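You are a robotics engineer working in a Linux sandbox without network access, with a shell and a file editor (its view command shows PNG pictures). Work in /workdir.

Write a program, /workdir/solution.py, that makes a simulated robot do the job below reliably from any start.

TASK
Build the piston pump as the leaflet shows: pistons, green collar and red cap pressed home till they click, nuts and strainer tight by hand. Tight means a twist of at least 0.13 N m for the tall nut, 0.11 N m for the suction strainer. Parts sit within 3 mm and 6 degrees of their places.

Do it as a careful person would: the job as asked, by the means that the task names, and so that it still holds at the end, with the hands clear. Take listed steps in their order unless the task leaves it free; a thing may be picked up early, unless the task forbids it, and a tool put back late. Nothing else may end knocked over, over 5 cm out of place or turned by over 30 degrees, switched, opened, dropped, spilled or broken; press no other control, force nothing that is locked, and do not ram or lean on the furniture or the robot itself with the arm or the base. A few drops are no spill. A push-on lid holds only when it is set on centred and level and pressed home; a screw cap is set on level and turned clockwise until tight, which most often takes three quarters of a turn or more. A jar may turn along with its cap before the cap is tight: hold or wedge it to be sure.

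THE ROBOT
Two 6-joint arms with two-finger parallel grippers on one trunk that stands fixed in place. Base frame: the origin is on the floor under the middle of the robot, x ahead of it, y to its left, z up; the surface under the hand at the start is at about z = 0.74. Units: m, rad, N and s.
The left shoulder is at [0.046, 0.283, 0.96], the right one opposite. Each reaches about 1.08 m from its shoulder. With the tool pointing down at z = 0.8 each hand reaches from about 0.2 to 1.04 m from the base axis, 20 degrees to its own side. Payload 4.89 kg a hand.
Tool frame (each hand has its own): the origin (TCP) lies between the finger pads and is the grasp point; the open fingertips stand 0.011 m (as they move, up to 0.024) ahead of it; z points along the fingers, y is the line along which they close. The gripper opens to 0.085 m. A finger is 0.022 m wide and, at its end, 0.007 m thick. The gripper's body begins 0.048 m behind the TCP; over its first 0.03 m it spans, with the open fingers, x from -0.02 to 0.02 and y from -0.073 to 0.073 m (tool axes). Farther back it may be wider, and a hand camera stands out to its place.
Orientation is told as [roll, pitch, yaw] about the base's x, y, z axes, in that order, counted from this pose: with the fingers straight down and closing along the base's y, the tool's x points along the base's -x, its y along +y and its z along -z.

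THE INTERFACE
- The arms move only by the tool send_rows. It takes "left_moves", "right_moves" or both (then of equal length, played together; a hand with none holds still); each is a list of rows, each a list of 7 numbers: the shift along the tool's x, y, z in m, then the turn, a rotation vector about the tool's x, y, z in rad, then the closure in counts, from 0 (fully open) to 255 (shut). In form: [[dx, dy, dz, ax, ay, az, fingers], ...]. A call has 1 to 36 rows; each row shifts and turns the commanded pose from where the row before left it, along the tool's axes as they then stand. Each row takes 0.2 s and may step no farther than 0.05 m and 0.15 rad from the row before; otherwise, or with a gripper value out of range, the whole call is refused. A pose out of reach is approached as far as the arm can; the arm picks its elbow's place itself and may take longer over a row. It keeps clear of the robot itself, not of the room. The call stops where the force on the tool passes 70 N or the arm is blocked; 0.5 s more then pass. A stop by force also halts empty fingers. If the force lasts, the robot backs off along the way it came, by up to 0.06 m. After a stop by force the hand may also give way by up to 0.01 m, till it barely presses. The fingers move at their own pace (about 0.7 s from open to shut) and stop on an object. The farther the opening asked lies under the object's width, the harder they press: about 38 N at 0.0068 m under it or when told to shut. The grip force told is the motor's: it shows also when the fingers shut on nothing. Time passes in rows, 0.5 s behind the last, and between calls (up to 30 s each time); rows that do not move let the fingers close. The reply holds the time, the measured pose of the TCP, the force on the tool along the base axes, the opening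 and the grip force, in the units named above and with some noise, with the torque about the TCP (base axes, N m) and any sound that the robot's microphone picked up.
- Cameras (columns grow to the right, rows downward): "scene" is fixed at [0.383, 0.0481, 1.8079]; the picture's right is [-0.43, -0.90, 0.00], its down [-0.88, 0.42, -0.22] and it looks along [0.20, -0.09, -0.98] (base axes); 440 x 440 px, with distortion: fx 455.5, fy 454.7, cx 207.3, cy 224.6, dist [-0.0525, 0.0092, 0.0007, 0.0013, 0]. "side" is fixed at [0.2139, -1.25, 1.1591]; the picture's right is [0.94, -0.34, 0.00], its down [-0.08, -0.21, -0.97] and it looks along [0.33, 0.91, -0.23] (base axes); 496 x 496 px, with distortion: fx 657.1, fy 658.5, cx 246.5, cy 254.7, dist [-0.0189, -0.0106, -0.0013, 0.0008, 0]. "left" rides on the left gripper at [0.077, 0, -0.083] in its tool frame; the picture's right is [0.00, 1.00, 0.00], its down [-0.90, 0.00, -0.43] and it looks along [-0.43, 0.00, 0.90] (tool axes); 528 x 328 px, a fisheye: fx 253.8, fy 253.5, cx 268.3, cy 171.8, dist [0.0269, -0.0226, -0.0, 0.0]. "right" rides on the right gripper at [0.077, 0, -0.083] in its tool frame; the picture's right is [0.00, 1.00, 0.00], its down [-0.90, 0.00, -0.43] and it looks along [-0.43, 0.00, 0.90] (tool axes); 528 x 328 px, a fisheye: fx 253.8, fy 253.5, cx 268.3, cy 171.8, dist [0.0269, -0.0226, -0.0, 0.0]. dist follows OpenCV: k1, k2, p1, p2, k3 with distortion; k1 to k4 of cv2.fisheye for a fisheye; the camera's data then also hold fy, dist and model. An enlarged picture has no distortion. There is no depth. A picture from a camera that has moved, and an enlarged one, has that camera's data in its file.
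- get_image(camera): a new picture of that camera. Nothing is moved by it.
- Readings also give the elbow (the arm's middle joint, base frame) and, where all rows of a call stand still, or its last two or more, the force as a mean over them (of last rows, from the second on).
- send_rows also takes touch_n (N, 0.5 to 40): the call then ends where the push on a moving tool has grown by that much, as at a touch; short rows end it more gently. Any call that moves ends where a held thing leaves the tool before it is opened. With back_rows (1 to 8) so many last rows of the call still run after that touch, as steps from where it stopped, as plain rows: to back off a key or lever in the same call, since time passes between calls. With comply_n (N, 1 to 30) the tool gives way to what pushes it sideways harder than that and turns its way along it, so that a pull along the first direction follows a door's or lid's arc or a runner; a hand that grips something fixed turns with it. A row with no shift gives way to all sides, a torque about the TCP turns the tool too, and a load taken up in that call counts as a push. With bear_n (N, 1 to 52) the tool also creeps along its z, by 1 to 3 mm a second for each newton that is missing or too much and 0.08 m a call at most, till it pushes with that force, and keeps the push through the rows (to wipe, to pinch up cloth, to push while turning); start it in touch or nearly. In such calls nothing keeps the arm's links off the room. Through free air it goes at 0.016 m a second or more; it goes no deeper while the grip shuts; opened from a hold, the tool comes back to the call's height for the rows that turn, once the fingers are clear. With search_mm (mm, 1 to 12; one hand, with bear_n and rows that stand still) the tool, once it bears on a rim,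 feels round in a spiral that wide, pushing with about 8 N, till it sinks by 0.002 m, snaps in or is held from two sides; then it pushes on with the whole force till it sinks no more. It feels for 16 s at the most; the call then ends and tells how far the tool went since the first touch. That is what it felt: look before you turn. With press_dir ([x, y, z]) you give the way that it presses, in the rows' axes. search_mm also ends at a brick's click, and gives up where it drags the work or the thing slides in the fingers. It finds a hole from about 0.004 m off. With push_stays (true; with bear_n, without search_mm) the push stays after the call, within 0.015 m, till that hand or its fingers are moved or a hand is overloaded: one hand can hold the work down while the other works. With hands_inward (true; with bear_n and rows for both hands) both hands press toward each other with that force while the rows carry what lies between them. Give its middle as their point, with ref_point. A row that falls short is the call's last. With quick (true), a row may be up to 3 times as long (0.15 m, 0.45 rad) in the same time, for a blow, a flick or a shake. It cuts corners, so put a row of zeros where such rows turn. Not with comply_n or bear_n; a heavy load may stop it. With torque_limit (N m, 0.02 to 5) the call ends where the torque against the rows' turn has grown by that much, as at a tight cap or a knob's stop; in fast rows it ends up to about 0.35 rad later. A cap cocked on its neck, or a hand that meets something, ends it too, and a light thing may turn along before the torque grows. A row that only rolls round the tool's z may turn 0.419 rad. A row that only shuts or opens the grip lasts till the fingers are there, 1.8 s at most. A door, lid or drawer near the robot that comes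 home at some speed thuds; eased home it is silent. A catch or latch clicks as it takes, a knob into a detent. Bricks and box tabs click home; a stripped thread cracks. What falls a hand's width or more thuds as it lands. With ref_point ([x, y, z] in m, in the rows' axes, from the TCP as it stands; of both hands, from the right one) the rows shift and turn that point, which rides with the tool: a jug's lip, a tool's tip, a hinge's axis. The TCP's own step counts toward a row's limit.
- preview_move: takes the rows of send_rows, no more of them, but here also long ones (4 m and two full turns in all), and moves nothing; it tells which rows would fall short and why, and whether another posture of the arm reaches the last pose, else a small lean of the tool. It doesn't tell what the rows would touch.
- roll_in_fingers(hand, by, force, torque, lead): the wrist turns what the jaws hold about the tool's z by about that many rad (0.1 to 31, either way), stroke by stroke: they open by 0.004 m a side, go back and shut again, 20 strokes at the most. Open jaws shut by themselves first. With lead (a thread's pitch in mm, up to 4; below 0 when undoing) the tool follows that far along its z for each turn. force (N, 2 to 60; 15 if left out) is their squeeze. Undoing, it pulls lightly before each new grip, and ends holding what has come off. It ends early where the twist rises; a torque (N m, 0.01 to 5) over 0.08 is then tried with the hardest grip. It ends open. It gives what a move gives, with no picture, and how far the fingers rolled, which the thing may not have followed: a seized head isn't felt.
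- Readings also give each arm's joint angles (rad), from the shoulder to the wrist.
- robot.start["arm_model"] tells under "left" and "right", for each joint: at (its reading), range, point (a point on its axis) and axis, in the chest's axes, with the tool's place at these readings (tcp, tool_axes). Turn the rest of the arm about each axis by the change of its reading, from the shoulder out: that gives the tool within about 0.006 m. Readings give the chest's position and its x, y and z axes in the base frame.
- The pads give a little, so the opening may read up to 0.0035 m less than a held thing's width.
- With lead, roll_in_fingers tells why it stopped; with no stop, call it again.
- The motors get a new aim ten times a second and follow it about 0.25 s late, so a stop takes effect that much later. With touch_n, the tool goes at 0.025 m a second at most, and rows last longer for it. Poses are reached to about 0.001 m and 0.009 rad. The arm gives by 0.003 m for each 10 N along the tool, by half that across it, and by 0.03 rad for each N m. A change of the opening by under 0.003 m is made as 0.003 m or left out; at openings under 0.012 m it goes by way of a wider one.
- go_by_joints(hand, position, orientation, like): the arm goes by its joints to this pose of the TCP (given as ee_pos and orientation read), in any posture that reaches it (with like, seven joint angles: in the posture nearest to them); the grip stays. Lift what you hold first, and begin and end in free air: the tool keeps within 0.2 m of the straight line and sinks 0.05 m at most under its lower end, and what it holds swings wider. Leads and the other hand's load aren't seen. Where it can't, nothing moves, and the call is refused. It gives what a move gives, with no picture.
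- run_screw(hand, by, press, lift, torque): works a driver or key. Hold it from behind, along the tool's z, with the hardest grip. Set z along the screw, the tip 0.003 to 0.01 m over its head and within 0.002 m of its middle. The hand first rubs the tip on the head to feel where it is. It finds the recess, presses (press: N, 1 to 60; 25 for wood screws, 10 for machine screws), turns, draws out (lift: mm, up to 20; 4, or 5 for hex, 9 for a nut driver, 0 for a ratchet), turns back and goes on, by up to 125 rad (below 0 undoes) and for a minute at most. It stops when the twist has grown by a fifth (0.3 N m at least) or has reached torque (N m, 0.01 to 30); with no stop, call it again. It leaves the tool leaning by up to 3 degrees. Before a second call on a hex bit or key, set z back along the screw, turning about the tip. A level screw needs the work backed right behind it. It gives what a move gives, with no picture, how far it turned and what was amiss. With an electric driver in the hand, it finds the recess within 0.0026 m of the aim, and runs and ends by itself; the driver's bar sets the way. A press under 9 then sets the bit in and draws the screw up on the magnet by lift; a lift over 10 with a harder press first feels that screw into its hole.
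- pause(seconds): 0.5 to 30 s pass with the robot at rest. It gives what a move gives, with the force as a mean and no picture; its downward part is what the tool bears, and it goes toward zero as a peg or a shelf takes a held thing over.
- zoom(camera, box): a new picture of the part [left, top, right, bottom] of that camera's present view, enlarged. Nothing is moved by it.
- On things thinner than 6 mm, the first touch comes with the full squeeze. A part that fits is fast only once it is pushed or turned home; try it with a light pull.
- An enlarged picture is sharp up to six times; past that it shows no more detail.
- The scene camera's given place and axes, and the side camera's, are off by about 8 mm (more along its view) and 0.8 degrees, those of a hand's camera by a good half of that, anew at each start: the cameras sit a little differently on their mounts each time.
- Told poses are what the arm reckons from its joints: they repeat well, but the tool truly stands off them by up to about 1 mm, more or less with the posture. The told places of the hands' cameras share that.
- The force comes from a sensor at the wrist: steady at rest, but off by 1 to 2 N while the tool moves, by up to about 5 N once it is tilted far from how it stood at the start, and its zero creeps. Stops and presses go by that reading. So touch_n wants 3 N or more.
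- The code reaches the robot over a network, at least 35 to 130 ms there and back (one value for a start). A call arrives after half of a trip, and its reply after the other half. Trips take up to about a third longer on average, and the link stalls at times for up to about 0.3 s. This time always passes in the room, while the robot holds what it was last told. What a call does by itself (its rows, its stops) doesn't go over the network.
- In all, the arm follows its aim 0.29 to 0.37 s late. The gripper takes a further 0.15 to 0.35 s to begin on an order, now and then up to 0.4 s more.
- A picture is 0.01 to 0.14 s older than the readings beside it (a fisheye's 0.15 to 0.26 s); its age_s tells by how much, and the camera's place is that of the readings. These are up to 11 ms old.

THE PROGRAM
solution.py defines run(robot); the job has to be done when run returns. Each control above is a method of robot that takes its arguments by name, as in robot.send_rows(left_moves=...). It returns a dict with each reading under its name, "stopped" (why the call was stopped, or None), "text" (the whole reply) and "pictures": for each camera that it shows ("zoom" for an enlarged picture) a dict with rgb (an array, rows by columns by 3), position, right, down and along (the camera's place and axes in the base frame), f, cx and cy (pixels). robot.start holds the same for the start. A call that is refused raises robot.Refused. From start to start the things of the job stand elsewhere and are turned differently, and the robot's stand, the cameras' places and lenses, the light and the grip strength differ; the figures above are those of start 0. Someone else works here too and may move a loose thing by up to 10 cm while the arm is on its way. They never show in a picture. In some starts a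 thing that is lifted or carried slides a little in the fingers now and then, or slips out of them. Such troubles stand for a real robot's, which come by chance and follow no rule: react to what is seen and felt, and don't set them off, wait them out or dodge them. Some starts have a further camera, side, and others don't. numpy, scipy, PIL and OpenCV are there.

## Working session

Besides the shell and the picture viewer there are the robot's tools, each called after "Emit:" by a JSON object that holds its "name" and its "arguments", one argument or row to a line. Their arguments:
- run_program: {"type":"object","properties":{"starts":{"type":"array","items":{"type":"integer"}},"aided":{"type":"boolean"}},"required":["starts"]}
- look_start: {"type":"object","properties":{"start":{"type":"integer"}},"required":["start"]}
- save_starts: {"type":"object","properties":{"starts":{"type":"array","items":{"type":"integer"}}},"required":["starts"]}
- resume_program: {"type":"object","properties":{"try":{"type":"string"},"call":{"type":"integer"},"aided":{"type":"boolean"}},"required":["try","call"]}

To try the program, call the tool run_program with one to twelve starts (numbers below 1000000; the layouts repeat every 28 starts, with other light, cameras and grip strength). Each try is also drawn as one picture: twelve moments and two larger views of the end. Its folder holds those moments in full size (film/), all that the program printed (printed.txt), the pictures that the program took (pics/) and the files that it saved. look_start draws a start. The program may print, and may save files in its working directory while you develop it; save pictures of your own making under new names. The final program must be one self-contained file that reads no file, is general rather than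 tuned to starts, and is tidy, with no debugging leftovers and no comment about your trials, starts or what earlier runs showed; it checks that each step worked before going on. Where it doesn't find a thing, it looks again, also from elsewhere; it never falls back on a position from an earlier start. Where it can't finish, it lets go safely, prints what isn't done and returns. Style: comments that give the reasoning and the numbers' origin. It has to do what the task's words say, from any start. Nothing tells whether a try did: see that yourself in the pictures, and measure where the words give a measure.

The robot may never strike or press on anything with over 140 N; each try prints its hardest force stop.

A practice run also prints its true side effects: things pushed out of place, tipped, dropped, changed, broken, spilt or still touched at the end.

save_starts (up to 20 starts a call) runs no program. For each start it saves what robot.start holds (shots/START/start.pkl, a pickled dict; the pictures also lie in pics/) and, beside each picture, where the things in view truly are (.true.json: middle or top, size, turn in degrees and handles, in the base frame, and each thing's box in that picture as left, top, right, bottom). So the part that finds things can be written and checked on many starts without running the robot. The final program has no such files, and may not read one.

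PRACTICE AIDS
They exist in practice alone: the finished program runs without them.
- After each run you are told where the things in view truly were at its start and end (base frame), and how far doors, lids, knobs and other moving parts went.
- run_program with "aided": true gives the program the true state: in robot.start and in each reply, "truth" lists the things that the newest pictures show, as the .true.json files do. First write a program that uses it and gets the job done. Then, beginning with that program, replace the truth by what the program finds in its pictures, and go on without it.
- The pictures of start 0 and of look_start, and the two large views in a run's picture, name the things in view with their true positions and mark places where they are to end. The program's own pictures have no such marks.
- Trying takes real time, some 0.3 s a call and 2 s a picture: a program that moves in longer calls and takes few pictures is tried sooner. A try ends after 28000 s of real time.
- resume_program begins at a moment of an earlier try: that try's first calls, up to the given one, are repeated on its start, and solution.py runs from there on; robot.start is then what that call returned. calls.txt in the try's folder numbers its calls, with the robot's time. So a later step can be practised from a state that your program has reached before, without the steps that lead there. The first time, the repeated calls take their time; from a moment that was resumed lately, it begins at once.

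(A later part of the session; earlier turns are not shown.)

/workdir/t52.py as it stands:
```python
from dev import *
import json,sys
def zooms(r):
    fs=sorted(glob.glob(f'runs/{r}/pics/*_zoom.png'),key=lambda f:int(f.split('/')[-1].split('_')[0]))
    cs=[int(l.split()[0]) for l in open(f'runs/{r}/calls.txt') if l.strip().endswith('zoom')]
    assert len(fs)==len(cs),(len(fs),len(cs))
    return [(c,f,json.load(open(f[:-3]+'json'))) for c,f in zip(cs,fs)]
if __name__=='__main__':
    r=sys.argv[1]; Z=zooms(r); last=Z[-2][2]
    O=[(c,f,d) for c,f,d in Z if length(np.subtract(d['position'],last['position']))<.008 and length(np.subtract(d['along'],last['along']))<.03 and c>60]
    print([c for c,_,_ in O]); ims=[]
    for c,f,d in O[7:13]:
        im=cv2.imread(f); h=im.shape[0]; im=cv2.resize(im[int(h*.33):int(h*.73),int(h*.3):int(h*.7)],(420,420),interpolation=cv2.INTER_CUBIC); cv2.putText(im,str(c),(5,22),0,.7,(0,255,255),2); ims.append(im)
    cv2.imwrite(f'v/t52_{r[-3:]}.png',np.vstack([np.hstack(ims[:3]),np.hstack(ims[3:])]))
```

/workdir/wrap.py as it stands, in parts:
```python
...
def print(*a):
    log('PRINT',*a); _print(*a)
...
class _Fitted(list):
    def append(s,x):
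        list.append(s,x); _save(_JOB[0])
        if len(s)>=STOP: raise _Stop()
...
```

Emit:
{"name": "run_program", "arguments": {
  "starts": [504,533,562,591,621,650,679,709,739,834]
}}

```text
start 504: the program ran to its end; ended at 1415 s after 800 calls; force stops 0; side effects: none; picture: runs/057_start504/film.png
truly, at the start (base frame, m): main bearing middle [0.609, 0.325, 0.746], turned -16.0 degrees; camshaft middle [0.755, -0.184, 0.772], turned -125.0 degrees; cam bearing middle [0.463, 0.159, 0.747], turned 38.0 degrees; pump element middle [0.506, 0.086, 0.753], turned 172.0 degrees; transfer tube middle [0.571, -0.22, 0.755], turned -106.0 degrees; pump element middle [0.664, 0.154, 0.753], turned -174.0 degrees; transfer tube middle [0.557, -0.333, 0.755], turned 67.0 degrees; pump element middle [0.695, 0.322, 0.753], turned -163.0 degrees; transfer tube middle [0.765, -0.295, 0.755], turned -46.0 degrees; collector ring middle [0.687, -0.418, 0.755], turned -175.0 degrees; sprung piston middle [0.735, 0.266, 0.758], turned -90.0 degrees; tall nut middle [0.644, -0.224, 0.762], turned -84.0 degrees; sprung piston middle [0.735, 0.22, 0.758], turned -90.0 degrees; tall nut middle [0.688, -0.212, 0.762], turned -84.0 degrees; sprung piston middle [0.735, 0.174, 0.758], turned -90.0 degrees; tall nut middle [0.641, -0.275, 0.762], turned -88.0 degrees
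truly, at the end (base frame, m): main bearing middle [0.635, -0.015, 0.773], turned -17.0 degrees; camshaft middle [0.635, -0.018, 0.789], turned -91.0 degrees; cam bearing middle [0.635, -0.018, 0.788], turned -6.0 degrees; pump element middle [0.686, -0.016, 0.787], turned -174.0 degrees; transfer tube middle [0.613, -0.054, 0.808], turned -106.0 degrees; pump element middle [0.609, -0.06, 0.787], turned 66.0 degrees; transfer tube middle [0.613, 0.022, 0.808], turned 67.0 degrees; pump element middle [0.609, 0.029, 0.787], turned -53.0 degrees; transfer tube middle [0.679, -0.016, 0.808], turned -46.0 degrees; collector ring middle [0.635, -0.016, 0.829], turned -90.0 degrees; sprung piston middle [0.67, -0.016, 0.788], turned -90.0 degrees; tall nut middle [0.662, 0.032, 0.833], turned 153.0 degrees; sprung piston middle [0.616, 0.015, 0.788], turned 29.0 degrees; tall nut middle [0.581, -0.027, 0.833], turned 68.0 degrees; sprung piston middle [0.617, -0.047, 0.788], turned 150.0 degrees; tall nut middle [0.662, -0.063, 0.833], turned 140.0 degrees
Attempt 1: the pump element is no longer where it was.
The pump is built.

start 533: the program ran to its end; ended at 1113 s after 570 calls; force stops 0; side effects: none; picture: runs/057_start533/film.png
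truly, at the start (base frame, m): main bearing middle [0.695, 0.162, 0.746], turned 71.0 degrees; camshaft middle [0.805, -0.311, 0.772], turned 68.0 degrees; cam bearing middle [0.502, -0.212, 0.747], turned -150.0 degrees; pump element middle [0.475, -0.111, 0.753], turned 168.0 degrees; transfer tube middle [0.422, -0.323, 0.755], turned -142.0 degrees; pump element middle [0.625, 0.026, 0.753], turned 175.0 degrees; transfer tube middle [0.533, -0.484, 0.755], turned 64.0 degrees; pump element middle [0.65, -0.041, 0.753], turned -159.0 degrees; transfer tube middle [0.748, -0.417, 0.755], turned -136.0 degrees; collector ring middle [0.561, -0.648, 0.755], turned 115.0 degrees; sprung piston middle [0.735, 0.066, 0.758], turned -90.0 degrees; tall nut middle [0.673, -0.411, 0.762], turned -107.0 degrees; sprung piston middle [0.735, 0.02, 0.758], turned -90.0 degrees; tall nut middle [0.629, -0.425, 0.762], turned -119.0 degrees; sprung piston middle [0.735, -0.026, 0.758], turned -90.0 degrees; tall nut middle [0.685, -0.469, 0.762], turned -94.0 degrees
truly, at the end (base frame, m): main bearing middle [0.635, -0.215, 0.773], turned 69.0 degrees; camshaft middle [0.635, -0.217, 0.789], turned -90.0 degrees; cam bearing middle [0.53, -0.416, 0.759], turned 102.0 degrees; pump element middle [0.609, -0.26, 0.787], turned 46.0 degrees; transfer tube middle [0.422, -0.323, 0.755], turned -142.0 degrees; pump element middle [0.431, -0.179, 0.753], turned -91.0 degrees; transfer tube middle [0.533, -0.484, 0.755], turned 64.0 degrees; pump element middle [0.686, -0.215, 0.787], turned -178.0 degrees; transfer tube middle [0.748, -0.417, 0.755], turned -136.0 degrees; collector ring middle [0.561, -0.648, 0.755], turned 115.0 degrees; sprung piston middle [0.617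, -0.247, 0.788], turned 150.0 degrees; tall nut middle [0.673, -0.411, 0.762], turned -107.0 degrees; sprung piston middle [0.43, -0.194, 0.754], turned -1.0 degrees; tall nut middle [0.629, -0.425, 0.762], turned -119.0 degrees; sprung piston middle [0.671, -0.215, 0.788], turned -90.0 degrees; tall nut middle [0.685, -0.469, 0.762], turned -94.0 degrees
Attempt 1: the main bearing is no longer where it was.
Attempt 1: the cam bearing is not in the fingers as it should be.
Attempt 2: the cam bearing is not in the fingers as it should be.
Attempt 3: the cam bearing is not in the fingers as it should be.
Attempt 4: the fingers met something on their way to the cam bearing.
Attempt 5: the fingers met something on their way to the cam bearing.
Attempt 6: the fingers met something on their way to the cam bearing.
Attempt 7: the fingers met something on their way to the cam bearing.
Attempt 8: the fingers met something on their way to the cam bearing.
Attempt 9: the cam bearing is not in the fingers as it should be.
Attempt 10: the fingers met something on their way to the cam bearing.
Given up: the fingers met something on their way to the cam bearing.
Not done: cam bearing, green collar, transfer tube, transfer tube, transfer tube, collector ring, tall nut, tall nut, tall nut, red cap, suction strainer.

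start 562: the program ran to its end; ended at 1445 s after 798 calls; force stops 0; side effects: none; picture: runs/057_start562/film.png
truly, at the start (base frame, m): main bearing middle [0.569, 0.02, 0.746], turned 134.0 degrees; camshaft middle [0.72, -0.091, 0.772], turned 71.0 degrees; cam bearing middle [0.49, 0.149, 0.747], turned -120.0 degrees; pump element middle [0.475, 0.002, 0.753], turned 147.0 degrees; transfer tube middle [0.471, -0.556, 0.755], turned 55.0 degrees; pump element middle [0.617, 0.105, 0.753], turned -178.0 degrees; transfer tube middle [0.432, -0.153, 0.755], turned 174.0 degrees; pump element middle [0.488, 0.067, 0.753], turned 174.0 degrees; transfer tube middle [0.516, -0.406, 0.755], turned -56.0 degrees; collector ring middle [0.727, -0.55, 0.755], turned -159.0 degrees; sprung piston middle [0.685, 0.116, 0.758], turned -90.0 degrees; tall nut middle [0.568, -0.331, 0.767], turned -94.0 degrees; sprung piston middle [0.685, 0.07, 0.758], turned -90.0 degrees; tall nut middle [0.602, -0.425, 0.762], turned -82.0 degrees; sprung piston middle [0.685, 0.024, 0.758], turned -90.0 degrees; tall nut middle [0.594, -0.386, 0.762], turned -110.0 degrees
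truly, at the end (base frame, m): main bearing middle [0.585, -0.165, 0.773], turned -97.0 degrees; camshaft middle [0.585, -0.168, 0.789], turned -85.0 degrees; cam bearing middle [0.585, -0.167, 0.788], turned -164.0 degrees; pump element middle [0.559, -0.21, 0.787], turned 65.0 degrees; transfer tube middle [0.563, -0.128, 0.808], turned 84.0 degrees; pump element middle [0.636, -0.166, 0.787], turned -171.0 degrees; transfer tube middle [0.629, -0.166, 0.808], turned 159.0 degrees; pump element middle [0.559, -0.121, 0.787], turned -55.0 degrees; transfer tube middle [0.562, -0.204, 0.808], turned -56.0 degrees; collector ring middle [0.585, -0.166, 0.829], turned -90.0 degrees; sprung piston middle [0.566, -0.135, 0.788], turned 29.0 degrees; tall nut middle [0.531, -0.177, 0.833], turned 0.0 degrees; sprung piston middle [0.566, -0.196, 0.788], turned -30.0 degrees; tall nut middle [0.612, -0.213, 0.833], turned 127.0 degrees; sprung piston middle [0.621, -0.166, 0.788], turned -89.0 degrees; tall nut middle [0.612, -0.118, 0.833], turned 87.0 degrees
Attempt 1: the main bearing is not in the fingers as it should be.
Attempt 1: the sprung piston is not in the fingers as it should be.
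The pump is built.

start 591: the program ran to its end; ended at 1274 s after 766 calls; force stops 0; side effects: none; picture: runs/057_start591/film.png
truly, at the start (base frame, m): main bearing middle [0.403, -0.112, 0.746], turned -72.0 degrees; camshaft middle [0.383, -0.312, 0.772], turned 37.0 degrees; cam bearing middle [0.522, 0.231, 0.747], turned 147.0 degrees; pump element middle [0.578, 0.064, 0.753], turned -146.0 degrees; transfer tube middle [0.475, -0.013, 0.755], turned -137.0 degrees; pump element middle [0.636, 0.002, 0.753], turned 161.0 degrees; transfer tube middle [0.338, -0.2, 0.755], turned -99.0 degrees; pump element middle [0.429, 0.189, 0.753], turned -153.0 degrees; transfer tube middle [0.372, -0.204, 0.755], turned 168.0 degrees; collector ring middle [0.661, -0.489, 0.755], turned -82.0 degrees; sprung piston middle [0.635, 0.166, 0.758], turned -90.0 degrees; tall nut middle [0.586, -0.325, 0.762], turned -55.0 degrees; sprung piston middle [0.635, 0.12, 0.758], turned -90.0 degrees; tall nut middle [0.523, -0.339, 0.762], turned -57.0 degrees; sprung piston middle [0.635, 0.074, 0.758], turned -90.0 degrees; tall nut middle [0.566, -0.368, 0.762], turned -93.0 degrees
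truly, at the end (base frame, m): main bearing middle [0.535, -0.115, 0.773], turned -86.0 degrees; camshaft middle [0.535, -0.117, 0.789], turned -89.0 degrees; cam bearing middle [0.536, -0.117, 0.788], turned 102.0 degrees; pump element middle [0.586, -0.115, 0.787], turned -171.0 degrees; transfer tube middle [0.514, -0.153, 0.808], turned 162.0 degrees; pump element middle [0.51, -0.159, 0.787], turned 63.0 degrees; transfer tube middle [0.513, -0.077, 0.808], turned -115.0 degrees; pump element middle [0.51, -0.07, 0.787], turned -55.0 degrees; transfer tube middle [0.58, -0.115, 0.808], turned 152.0 degrees; collector ring middle [0.536, -0.115, 0.829], turned -90.0 degrees; sprung piston middle [0.517, -0.146, 0.788], turned 150.0 degrees; tall nut middle [0.563, -0.162, 0.833], turned 79.0 degrees; sprung piston middle [0.517, -0.084, 0.788], turned 30.0 degrees; tall nut middle [0.481, -0.126, 0.833], turned 67.0 degrees; sprung piston middle [0.571, -0.115, 0.788], turned -90.0 degrees; tall nut middle [0.563, -0.067, 0.833], turned 88.0 degrees
The pump is built.

start 621: the program ran to its end; ended at 1450 s after 837 calls; force stops 0; side effects: none; picture: runs/057_start621/film.png
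truly, at the start (base frame, m): main bearing middle [0.598, 0.002, 0.746], turned -119.0 degrees; camshaft middle [0.4, -0.269, 0.772], turned 53.0 degrees; cam bearing middle [0.416, 0.097, 0.747], turned -85.0 degrees; pump element middle [0.477, 0.032, 0.753], turned -160.0 degrees; transfer tube middle [0.774, -0.053, 0.755], turned 50.0 degrees; pump element middle [0.563, 0.102, 0.753], turned -179.0 degrees; transfer tube middle [0.752, -0.362, 0.755], turned -108.0 degrees; pump element middle [0.544, 0.226, 0.753], turned -139.0 degrees; transfer tube middle [0.463, -0.321, 0.755], turned 173.0 degrees; collector ring middle [0.527, -0.592, 0.755], turned 35.0 degrees; sprung piston middle [0.685, 0.166, 0.758], turned -90.0 degrees; tall nut middle [0.569, -0.292, 0.762], turned -86.0 degrees; sprung piston middle [0.685, 0.12, 0.758], turned -90.0 degrees; tall nut middle [0.605, -0.329, 0.762], turned -101.0 degrees; sprung piston middle [0.685, 0.074, 0.758], turned -90.0 degrees; tall nut middle [0.596, -0.371, 0.762], turned -81.0 degrees
truly, at the end (base frame, m): main bearing middle [0.585, -0.115, 0.773], turned -29.0 degrees; camshaft middle [0.585, -0.117, 0.789], turned -89.0 degrees; cam bearing middle [0.585, -0.117, 0.788], turned -130.0 degrees; pump element middle [0.636, -0.115, 0.787], turned -160.0 degrees; transfer tube middle [0.563, -0.153, 0.808], turned 35.0 degrees; pump element middle [0.56, -0.159, 0.787], turned 65.0 degrees; transfer tube middle [0.563, -0.077, 0.808], turned -108.0 degrees; pump element middle [0.559, -0.071, 0.787], turned -67.0 degrees; transfer tube middle [0.629, -0.115, 0.808], turned 172.0 degrees; collector ring middle [0.585, -0.115, 0.829], turned -90.0 degrees; sprung piston middle [0.567, -0.146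, 0.788], turned 150.0 degrees; tall nut middle [0.612, -0.162, 0.833], turned 65.0 degrees; sprung piston middle [0.567, -0.084, 0.788], turned 30.0 degrees; tall nut middle [0.531, -0.126, 0.833], turned -171.0 degrees; sprung piston middle [0.621, -0.115, 0.788], turned -90.0 degrees; tall nut middle [0.612, -0.067, 0.833], turned 52.0 degrees
Attempt 1: the tall nut is not in the fingers as it should be.
Attempt 1: the tall nut is not in the fingers as it should be.
The pump is built.

start 650: the program ran to its end; ended at 1286 s after 764 calls; force stops 0; side effects: none; picture: runs/057_start650/film.png
truly, at the start (base frame, m): main bearing middle [0.59, -0.119, 0.746], turned 14.0 degrees; camshaft middle [0.56, -0.522, 0.772], turned -148.0 degrees; cam bearing middle [0.596, 0.004, 0.747], turned 57.0 degrees; pump element middle [0.78, -0.069, 0.753], turned 159.0 degrees; transfer tube middle [0.572, -0.38, 0.755], turned 142.0 degrees; pump element middle [0.694, 0.016, 0.753], turned 166.0 degrees; transfer tube middle [0.634, -0.335, 0.755], turned 78.0 degrees; pump element middle [0.699, -0.049, 0.753], turned 170.0 degrees; transfer tube middle [0.693, -0.542, 0.755], turned -56.0 degrees; collector ring middle [0.853, -0.659, 0.755], turned -7.0 degrees; sprung piston middle [0.835, 0.066, 0.758], turned -90.0 degrees; tall nut middle [0.703, -0.382, 0.77], turned -90.0 degrees; sprung piston middle [0.835, 0.02, 0.758], turned -90.0 degrees; tall nut middle [0.741, -0.451, 0.762], turned -115.0 degrees; sprung piston middle [0.835, -0.026, 0.758], turned -90.0 degrees; tall nut middle [0.703, -0.478, 0.77], turned -90.0 degrees
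truly, at the end (base frame, m): main bearing middle [0.735, -0.215, 0.773], turned -2.0 degrees; camshaft middle [0.735, -0.217, 0.789], turned -92.0 degrees; cam bearing middle [0.735, -0.217, 0.788], turned 42.0 degrees; pump element middle [0.709, -0.259, 0.787], turned 62.0 degrees; transfer tube middle [0.713, -0.177, 0.808], turned 143.0 degrees; pump element middle [0.709, -0.171, 0.787], turned -49.0 degrees; transfer tube middle [0.779, -0.215, 0.808], turned 79.0 degrees; pump element middle [0.786, -0.215, 0.787], turned -174.0 degrees; transfer tube middle [0.713, -0.254, 0.808], turned -40.0 degrees; collector ring middle [0.735, -0.216, 0.829], turned -90.0 degrees; sprung piston middle [0.717, -0.246, 0.788], turned 150.0 degrees; tall nut middle [0.681, -0.227, 0.833], turned 50.0 degrees; sprung piston middle [0.717, -0.184, 0.788], turned 30.0 degrees; tall nut middle [0.762, -0.167, 0.833], turned 13.0 degrees; sprung piston middle [0.771, -0.215, 0.788], turned -90.0 degrees; tall nut middle [0.762, -0.263, 0.833], turned 65.0 degrees
Attempt 1: the pump element is no longer where it was.
The pump is built.

start 679: the program ran to its end; ended at 1365 s after 758 calls; force stops 0; side effects: none; picture: runs/057_start679/film.png
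truly, at the start (base frame, m): main bearing middle [0.535, -0.084, 0.746], turned -155.0 degrees; camshaft middle [0.863, -0.229, 0.772], turned -165.0 degrees; cam bearing middle [0.86, -0.067, 0.747], turned 124.0 degrees; pump element middle [0.634, 0.044, 0.753], turned -166.0 degrees; transfer tube middle [0.572, -0.336, 0.755], turned 122.0 degrees; pump element middle [0.555, 0.09, 0.753], turned 149.0 degrees; transfer tube middle [0.807, -0.232, 0.755], turned 16.0 degrees; pump element middle [0.556, 0.159, 0.753], turned 178.0 degrees; transfer tube middle [0.875, -0.125, 0.755], turned -43.0 degrees; collector ring middle [0.645, -0.529, 0.755], turned -44.0 degrees; sprung piston middle [0.785, 0.166, 0.758], turned -90.0 degrees; tall nut middle [0.653, -0.282, 0.77], turned -90.0 degrees; sprung piston middle [0.785, 0.12, 0.758], turned -90.0 degrees; tall nut middle [0.711, -0.308, 0.762], turned -116.0 degrees; sprung piston middle [0.785, 0.074, 0.758], turned -90.0 degrees; tall nut middle [0.644, -0.361, 0.762], turned -109.0 degrees
truly, at the end (base frame, m): main bearing middle [0.685, -0.115, 0.773], turned -171.0 degrees; camshaft middle [0.686, -0.117, 0.789], turned -91.0 degrees; cam bearing middle [0.686, -0.117, 0.788], turned 108.0 degrees; pump element middle [0.736, -0.115, 0.787], turned -174.0 degrees; transfer tube middle [0.663, -0.077, 0.808], turned 122.0 degrees; pump element middle [0.66, -0.159, 0.787], turned 60.0 degrees; transfer tube middle [0.729, -0.115, 0.808], turned 16.0 degrees; pump element middle [0.66, -0.071, 0.787], turned -49.0 degrees; transfer tube middle [0.664, -0.153, 0.808], turned -43.0 degrees; collector ring middle [0.686, -0.115, 0.829], turned -90.0 degrees; sprung piston middle [0.667, -0.146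, 0.788], turned 150.0 degrees; tall nut middle [0.632, -0.126, 0.833], turned 3.0 degrees; sprung piston middle [0.667, -0.084, 0.788], turned 30.0 degrees; tall nut middle [0.713, -0.067, 0.833], turned 26.0 degrees; sprung piston middle [0.721, -0.115, 0.788], turned -90.0 degrees; tall nut middle [0.713, -0.163, 0.833], turned 70.0 degrees
The pump is built.

start 709: the program ran to its end; ended at 1315 s after 760 calls; force stops 0; side effects: none; picture: runs/057_start709/film.png
truly, at the start (base frame, m): main bearing middle [0.517, -0.143, 0.746], turned -169.0 degrees; camshaft middle [0.53, -0.244, 0.772], turned 39.0 degrees; cam bearing middle [0.5, 0.267, 0.747], turned 173.0 degrees; pump element middle [0.536, 0.085, 0.753], turned 166.0 degrees; transfer tube middle [0.879, -0.107, 0.755], turned 58.0 degrees; pump element middle [0.558, 0.136, 0.753], turned 171.0 degrees; transfer tube middle [0.828, 0.002, 0.755], turned -110.0 degrees; pump element middle [0.701, 0.241, 0.753], turned -154.0 degrees; transfer tube middle [0.839, -0.08, 0.755], turned 101.0 degrees; collector ring middle [0.82, -0.487, 0.755], turned 108.0 degrees; sprung piston middle [0.785, 0.216, 0.758], turned -90.0 degrees; tall nut middle [0.653, -0.232, 0.77], turned -90.0 degrees; sprung piston middle [0.785, 0.17, 0.758], turned -90.0 degrees; tall nut middle [0.695, -0.317, 0.762], turned -92.0 degrees; sprung piston middle [0.785, 0.124, 0.758], turned -90.0 degrees; tall nut middle [0.739, -0.284, 0.762], turned -91.0 degrees
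truly, at the end (base frame, m): main bearing middle [0.684, -0.065, 0.773], turned 175.0 degrees; camshaft middle [0.685, -0.067, 0.789], turned -88.0 degrees; cam bearing middle [0.685, -0.068, 0.788], turned 172.0 degrees; pump element middle [0.736, -0.065, 0.787], turned -173.0 degrees; transfer tube middle [0.663, -0.104, 0.808], turned 43.0 degrees; pump element middle [0.659, -0.021, 0.787], turned -56.0 degrees; transfer tube middle [0.729, -0.065, 0.808], turned -97.0 degrees; pump element middle [0.659, -0.11, 0.787], turned 59.0 degrees; transfer tube middle [0.663, -0.027, 0.808], turned 85.0 degrees; collector ring middle [0.685, -0.066, 0.829], turned -90.0 degrees; sprung piston middle [0.721, -0.065, 0.788], turned -91.0 degrees; tall nut middle [0.631, -0.077, 0.833], turned 7.0 degrees; sprung piston middle [0.667, -0.034, 0.788], turned 30.0 degrees; tall nut middle [0.712, -0.018, 0.833], turned 30.0 degrees; sprung piston middle [0.667, -0.097, 0.788], turned 150.0 degrees; tall nut middle [0.712, -0.113, 0.833], turned 17.0 degrees
The pump is built.

start 739: the program ran to its end; ended at 1424 s after 812 calls; force stops 0; side effects: none; picture: runs/057_start739/film.png
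truly, at the start (base frame, m): main bearing middle [0.653, -0.077, 0.746], turned 103.0 degrees; camshaft middle [0.349, -0.098, 0.772], turned 97.0 degrees; cam bearing middle [0.591, 0.072, 0.747], turned 80.0 degrees; pump element middle [0.553, 0.145, 0.753], turned 173.0 degrees; transfer tube middle [0.417, 0.006, 0.747], turned -101.0 degrees; pump element middle [0.437, 0.068, 0.753], turned -169.0 degrees; transfer tube middle [0.368, -0.208, 0.755], turned 165.0 degrees; pump element middle [0.56, 0.269, 0.753], turned -145.0 degrees; transfer tube middle [0.453, -0.465, 0.755], turned 83.0 degrees; collector ring middle [0.601, -0.447, 0.755], turned -110.0 degrees; sprung piston middle [0.635, 0.216, 0.758], turned -90.0 degrees; tall nut middle [0.569, -0.247, 0.762], turned -70.0 degrees; sprung piston middle [0.635, 0.17, 0.758], turned -90.0 degrees; tall nut middle [0.55, -0.291, 0.762], turned -105.0 degrees; sprung piston middle [0.635, 0.124, 0.758], turned -90.0 degrees; tall nut middle [0.503, -0.328, 0.77], turned -90.0 degrees
truly, at the end (base frame, m): main bearing middle [0.535, -0.065, 0.773], turned 103.0 degrees; camshaft middle [0.534, -0.066, 0.789], turned -92.0 degrees; cam bearing middle [0.534, -0.066, 0.788], turned 50.0 degrees; pump element middle [0.509, -0.02, 0.787], turned -43.0 degrees; transfer tube middle [0.513, -0.103, 0.808], turned -145.0 degrees; pump element middle [0.586, -0.065, 0.787], turned -171.0 degrees; transfer tube middle [0.579, -0.065, 0.808], turned 149.0 degrees; pump element middle [0.509, -0.109, 0.787], turned 63.0 degrees; transfer tube middle [0.513, -0.027, 0.808], turned 98.0 degrees; collector ring middle [0.535, -0.065, 0.829], turned -90.0 degrees; sprung piston middle [0.517, -0.096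, 0.788], turned 150.0 degrees; tall nut middle [0.562, -0.112, 0.833], turned 78.0 degrees; sprung piston middle [0.517, -0.033, 0.788], turned 30.0 degrees; tall nut middle [0.562, -0.017, 0.833], turned 36.0 degrees; sprung piston middle [0.571, -0.065, 0.788], turned -90.0 degrees; tall nut middle [0.481, -0.076, 0.833], turned 72.0 degrees
Attempt 1: the transfer tube is not in the fingers as it should be.
The pump is built.

start 834: the program ran to its end; ended at 1436 s after 796 calls; force stops 0; side effects: none; picture: runs/057_start834/film.png
truly, at the start (base frame, m): main bearing middle [0.73, 0.231, 0.746], turned 31.0 degrees; camshaft middle [0.698, -0.389, 0.772], turned -172.0 degrees; cam bearing middle [0.782, 0.148, 0.747], turned 77.0 degrees; pump element middle [0.647, 0.078, 0.753], turned 155.0 degrees; transfer tube middle [0.668, -0.138, 0.755], turned 74.0 degrees; pump element middle [0.643, 0.268, 0.753], turned -146.0 degrees; transfer tube middle [0.68, -0.1, 0.755], turned 168.0 degrees; pump element middle [0.803, 0.255, 0.753], turned 179.0 degrees; transfer tube middle [0.811, -0.292, 0.755], turned 102.0 degrees; collector ring middle [0.847, -0.433, 0.755], turned -103.0 degrees; sprung piston middle [0.885, 0.316, 0.758], turned -90.0 degrees; tall nut middle [0.813, -0.154, 0.762], turned -129.0 degrees; sprung piston middle [0.885, 0.27, 0.758], turned -90.0 degrees; tall nut middle [0.841, -0.222, 0.762], turned -97.0 degrees; sprung piston middle [0.885, 0.224, 0.758], turned -90.0 degrees; tall nut middle [0.779, -0.186, 0.762], turned -63.0 degrees
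truly, at the end (base frame, m): main bearing middle [0.785, 0.035, 0.773], turned 30.0 degrees; camshaft middle [0.785, 0.033, 0.789], turned -90.0 degrees; cam bearing middle [0.785, 0.032, 0.788], turned 166.0 degrees; pump element middle [0.759, -0.009, 0.787], turned 69.0 degrees; transfer tube middle [0.763, 0.073, 0.808], turned 103.0 degrees; pump element middle [0.759, 0.079, 0.787], turned -43.0 degrees; transfer tube middle [0.829, 0.035, 0.808], turned 138.0 degrees; pump element middle [0.836, 0.035, 0.787], turned -176.0 degrees; transfer tube middle [0.763, -0.003, 0.808], turned 101.0 degrees; collector ring middle [0.785, 0.035, 0.829], turned -90.0 degrees; sprung piston middle [0.767, 0.066, 0.788], turned 30.0 degrees; tall nut middle [0.731, 0.024, 0.833], turned 8.0 degrees; sprung piston middle [0.821, 0.035, 0.788], turned -90.0 degrees; tall nut middle [0.812, 0.083, 0.833], turned -6.0 degrees; sprung piston middle [0.767, 0.004, 0.788], turned 150.0 degrees; tall nut middle [0.812, -0.012, 0.833], turned 77.0 degrees
The pump is built.
```

```bash
cd /workdir; cat > t54.py <<'E'
from t52 import *
r=sys.argv[1]; a,b=int(sys.argv[2]),int(sys.argv[3]); Z=[z for z in zooms(r) if a<=z[0]<=b]; print(len(Z)); ims=[]
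for c,f,d in Z[:30]:
    im=cv2.resize(cv2.imread(f),(300,300),interpolation=cv2.INTER_AREA); cv2.putText(im,str(c),(5,22),0,.7,(0,255,255),2); ims.append(im)
while len(ims)%6: ims.append(ims[0]*0)
cv2.imwrite('v/t54.png',np.vstack([np.hstack(ims[i:i+6]) for i in range(0,len(ims),6)]))
E
python3 t54.py 057_start533 295 450; sed -n '300,460p' runs/057_start533/calls.txt | sed 's/ s send_rows/r/; s/ s pause/p/; s/ s zoom/Z/' | tr '\n' ';'
```

```text
37
300 539.6r;301 540.8p;302 540.9Z;303 543.0r;304 544.2p;305 544.3Z;306 547.2r;307 548.4p;308 548.5Z;309 550.4r;310 551.8r;311 552.7r;312 553.9p;313 554.0Z;314 555.8r;315 557.2r;316 559.3r;317 560.7r;318 561.9r;319 563.8r;320 565.0p;321 565.1Z;322 567.3r;323 568.5p;324 568.6Z;325 570.1r;326 571.2p;327 571.4Z;328 574.1r;329 575.2p;330 575.4Z;331 579.2r;332 580.3p;333 580.5Z;334 587.1r;335 588.2p;336 588.4Z;337 599.4r;338 600.5p;339 600.7Z;340 602.6r;341 603.8p;342 603.9Z;343 607.7r;344 608.9p;345 609.0Z;346 615.6r;347 616.8p;348 616.9Z;349 628.6r;350 629.8p;351 630.0Z;352 633.8r;353 634.9p;354 635.1Z;355 641.7r;356 642.9p;357 643.0Z;358 652.7r;359 657.7r;360 658.7r;361 661.3r;362 663.1r;363 664.5r;364 665.5r;365 667.7r;366 669.5r;367 670.7p;368 670.8Z;369 673.2r;370 674.3p;371 674.4Z;372 675.9r;373 677.0p;374 677.2Z;375 679.1r;376 680.2p;377 680.4Z;378 682.3r;379 683.4p;380 683.5Z;381 687.3r;382 688.5p;383 688.6Z;384 695.4r;385 696.5p;386 696.7Z;387 707.1r;388 710.7r;389 711.7r;390 714.5r;391 716.5r;392 720.6r;393 722.0r;394 724.2r;395 726.7r;396 728.5r;397 729.5r;398 732.0r;399 733.5r;400 734.7p;401 734.9Z;402 736.5r;403 737.7p;404 737.8Z;405 739.9r;406 741.1p;407 741.2Z;408 742.6r;409 743.8p;410 743.9Z;411 746.0r;412 747.2p;413 747.3Z;414 751.1r;415 752.3p;416 752.4Z;417 759.0r;418 760.2p;419 760.3Z;420 773.1r;421 778.5r;422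 779.5r;423 782.3r;424 783.2r;425 791.2r;426 792.4r;427 793.9r;428 795.1p;429 795.2Z;430 796.5r;431 797.6p;432 797.8Z;433 799.9r;434 801.0p;435 801.2Z;436 805.0r;437 806.1p;438 806.3Z;439 812.9r;440 814.0p;441 814.2Z;442 826.8r;443 829.4r;444 830.4r;445 832.5r;446 833.5r;447 838.9r;448 841.0r;449 842.2p;450 842.3Z;451 843.6r;452 844.8p;453 844.9Z;454 847.0r;455 848.2p;456 848.4Z;457 852.2r;458 853.3p;459 853.5Z;460 860.1r;
```

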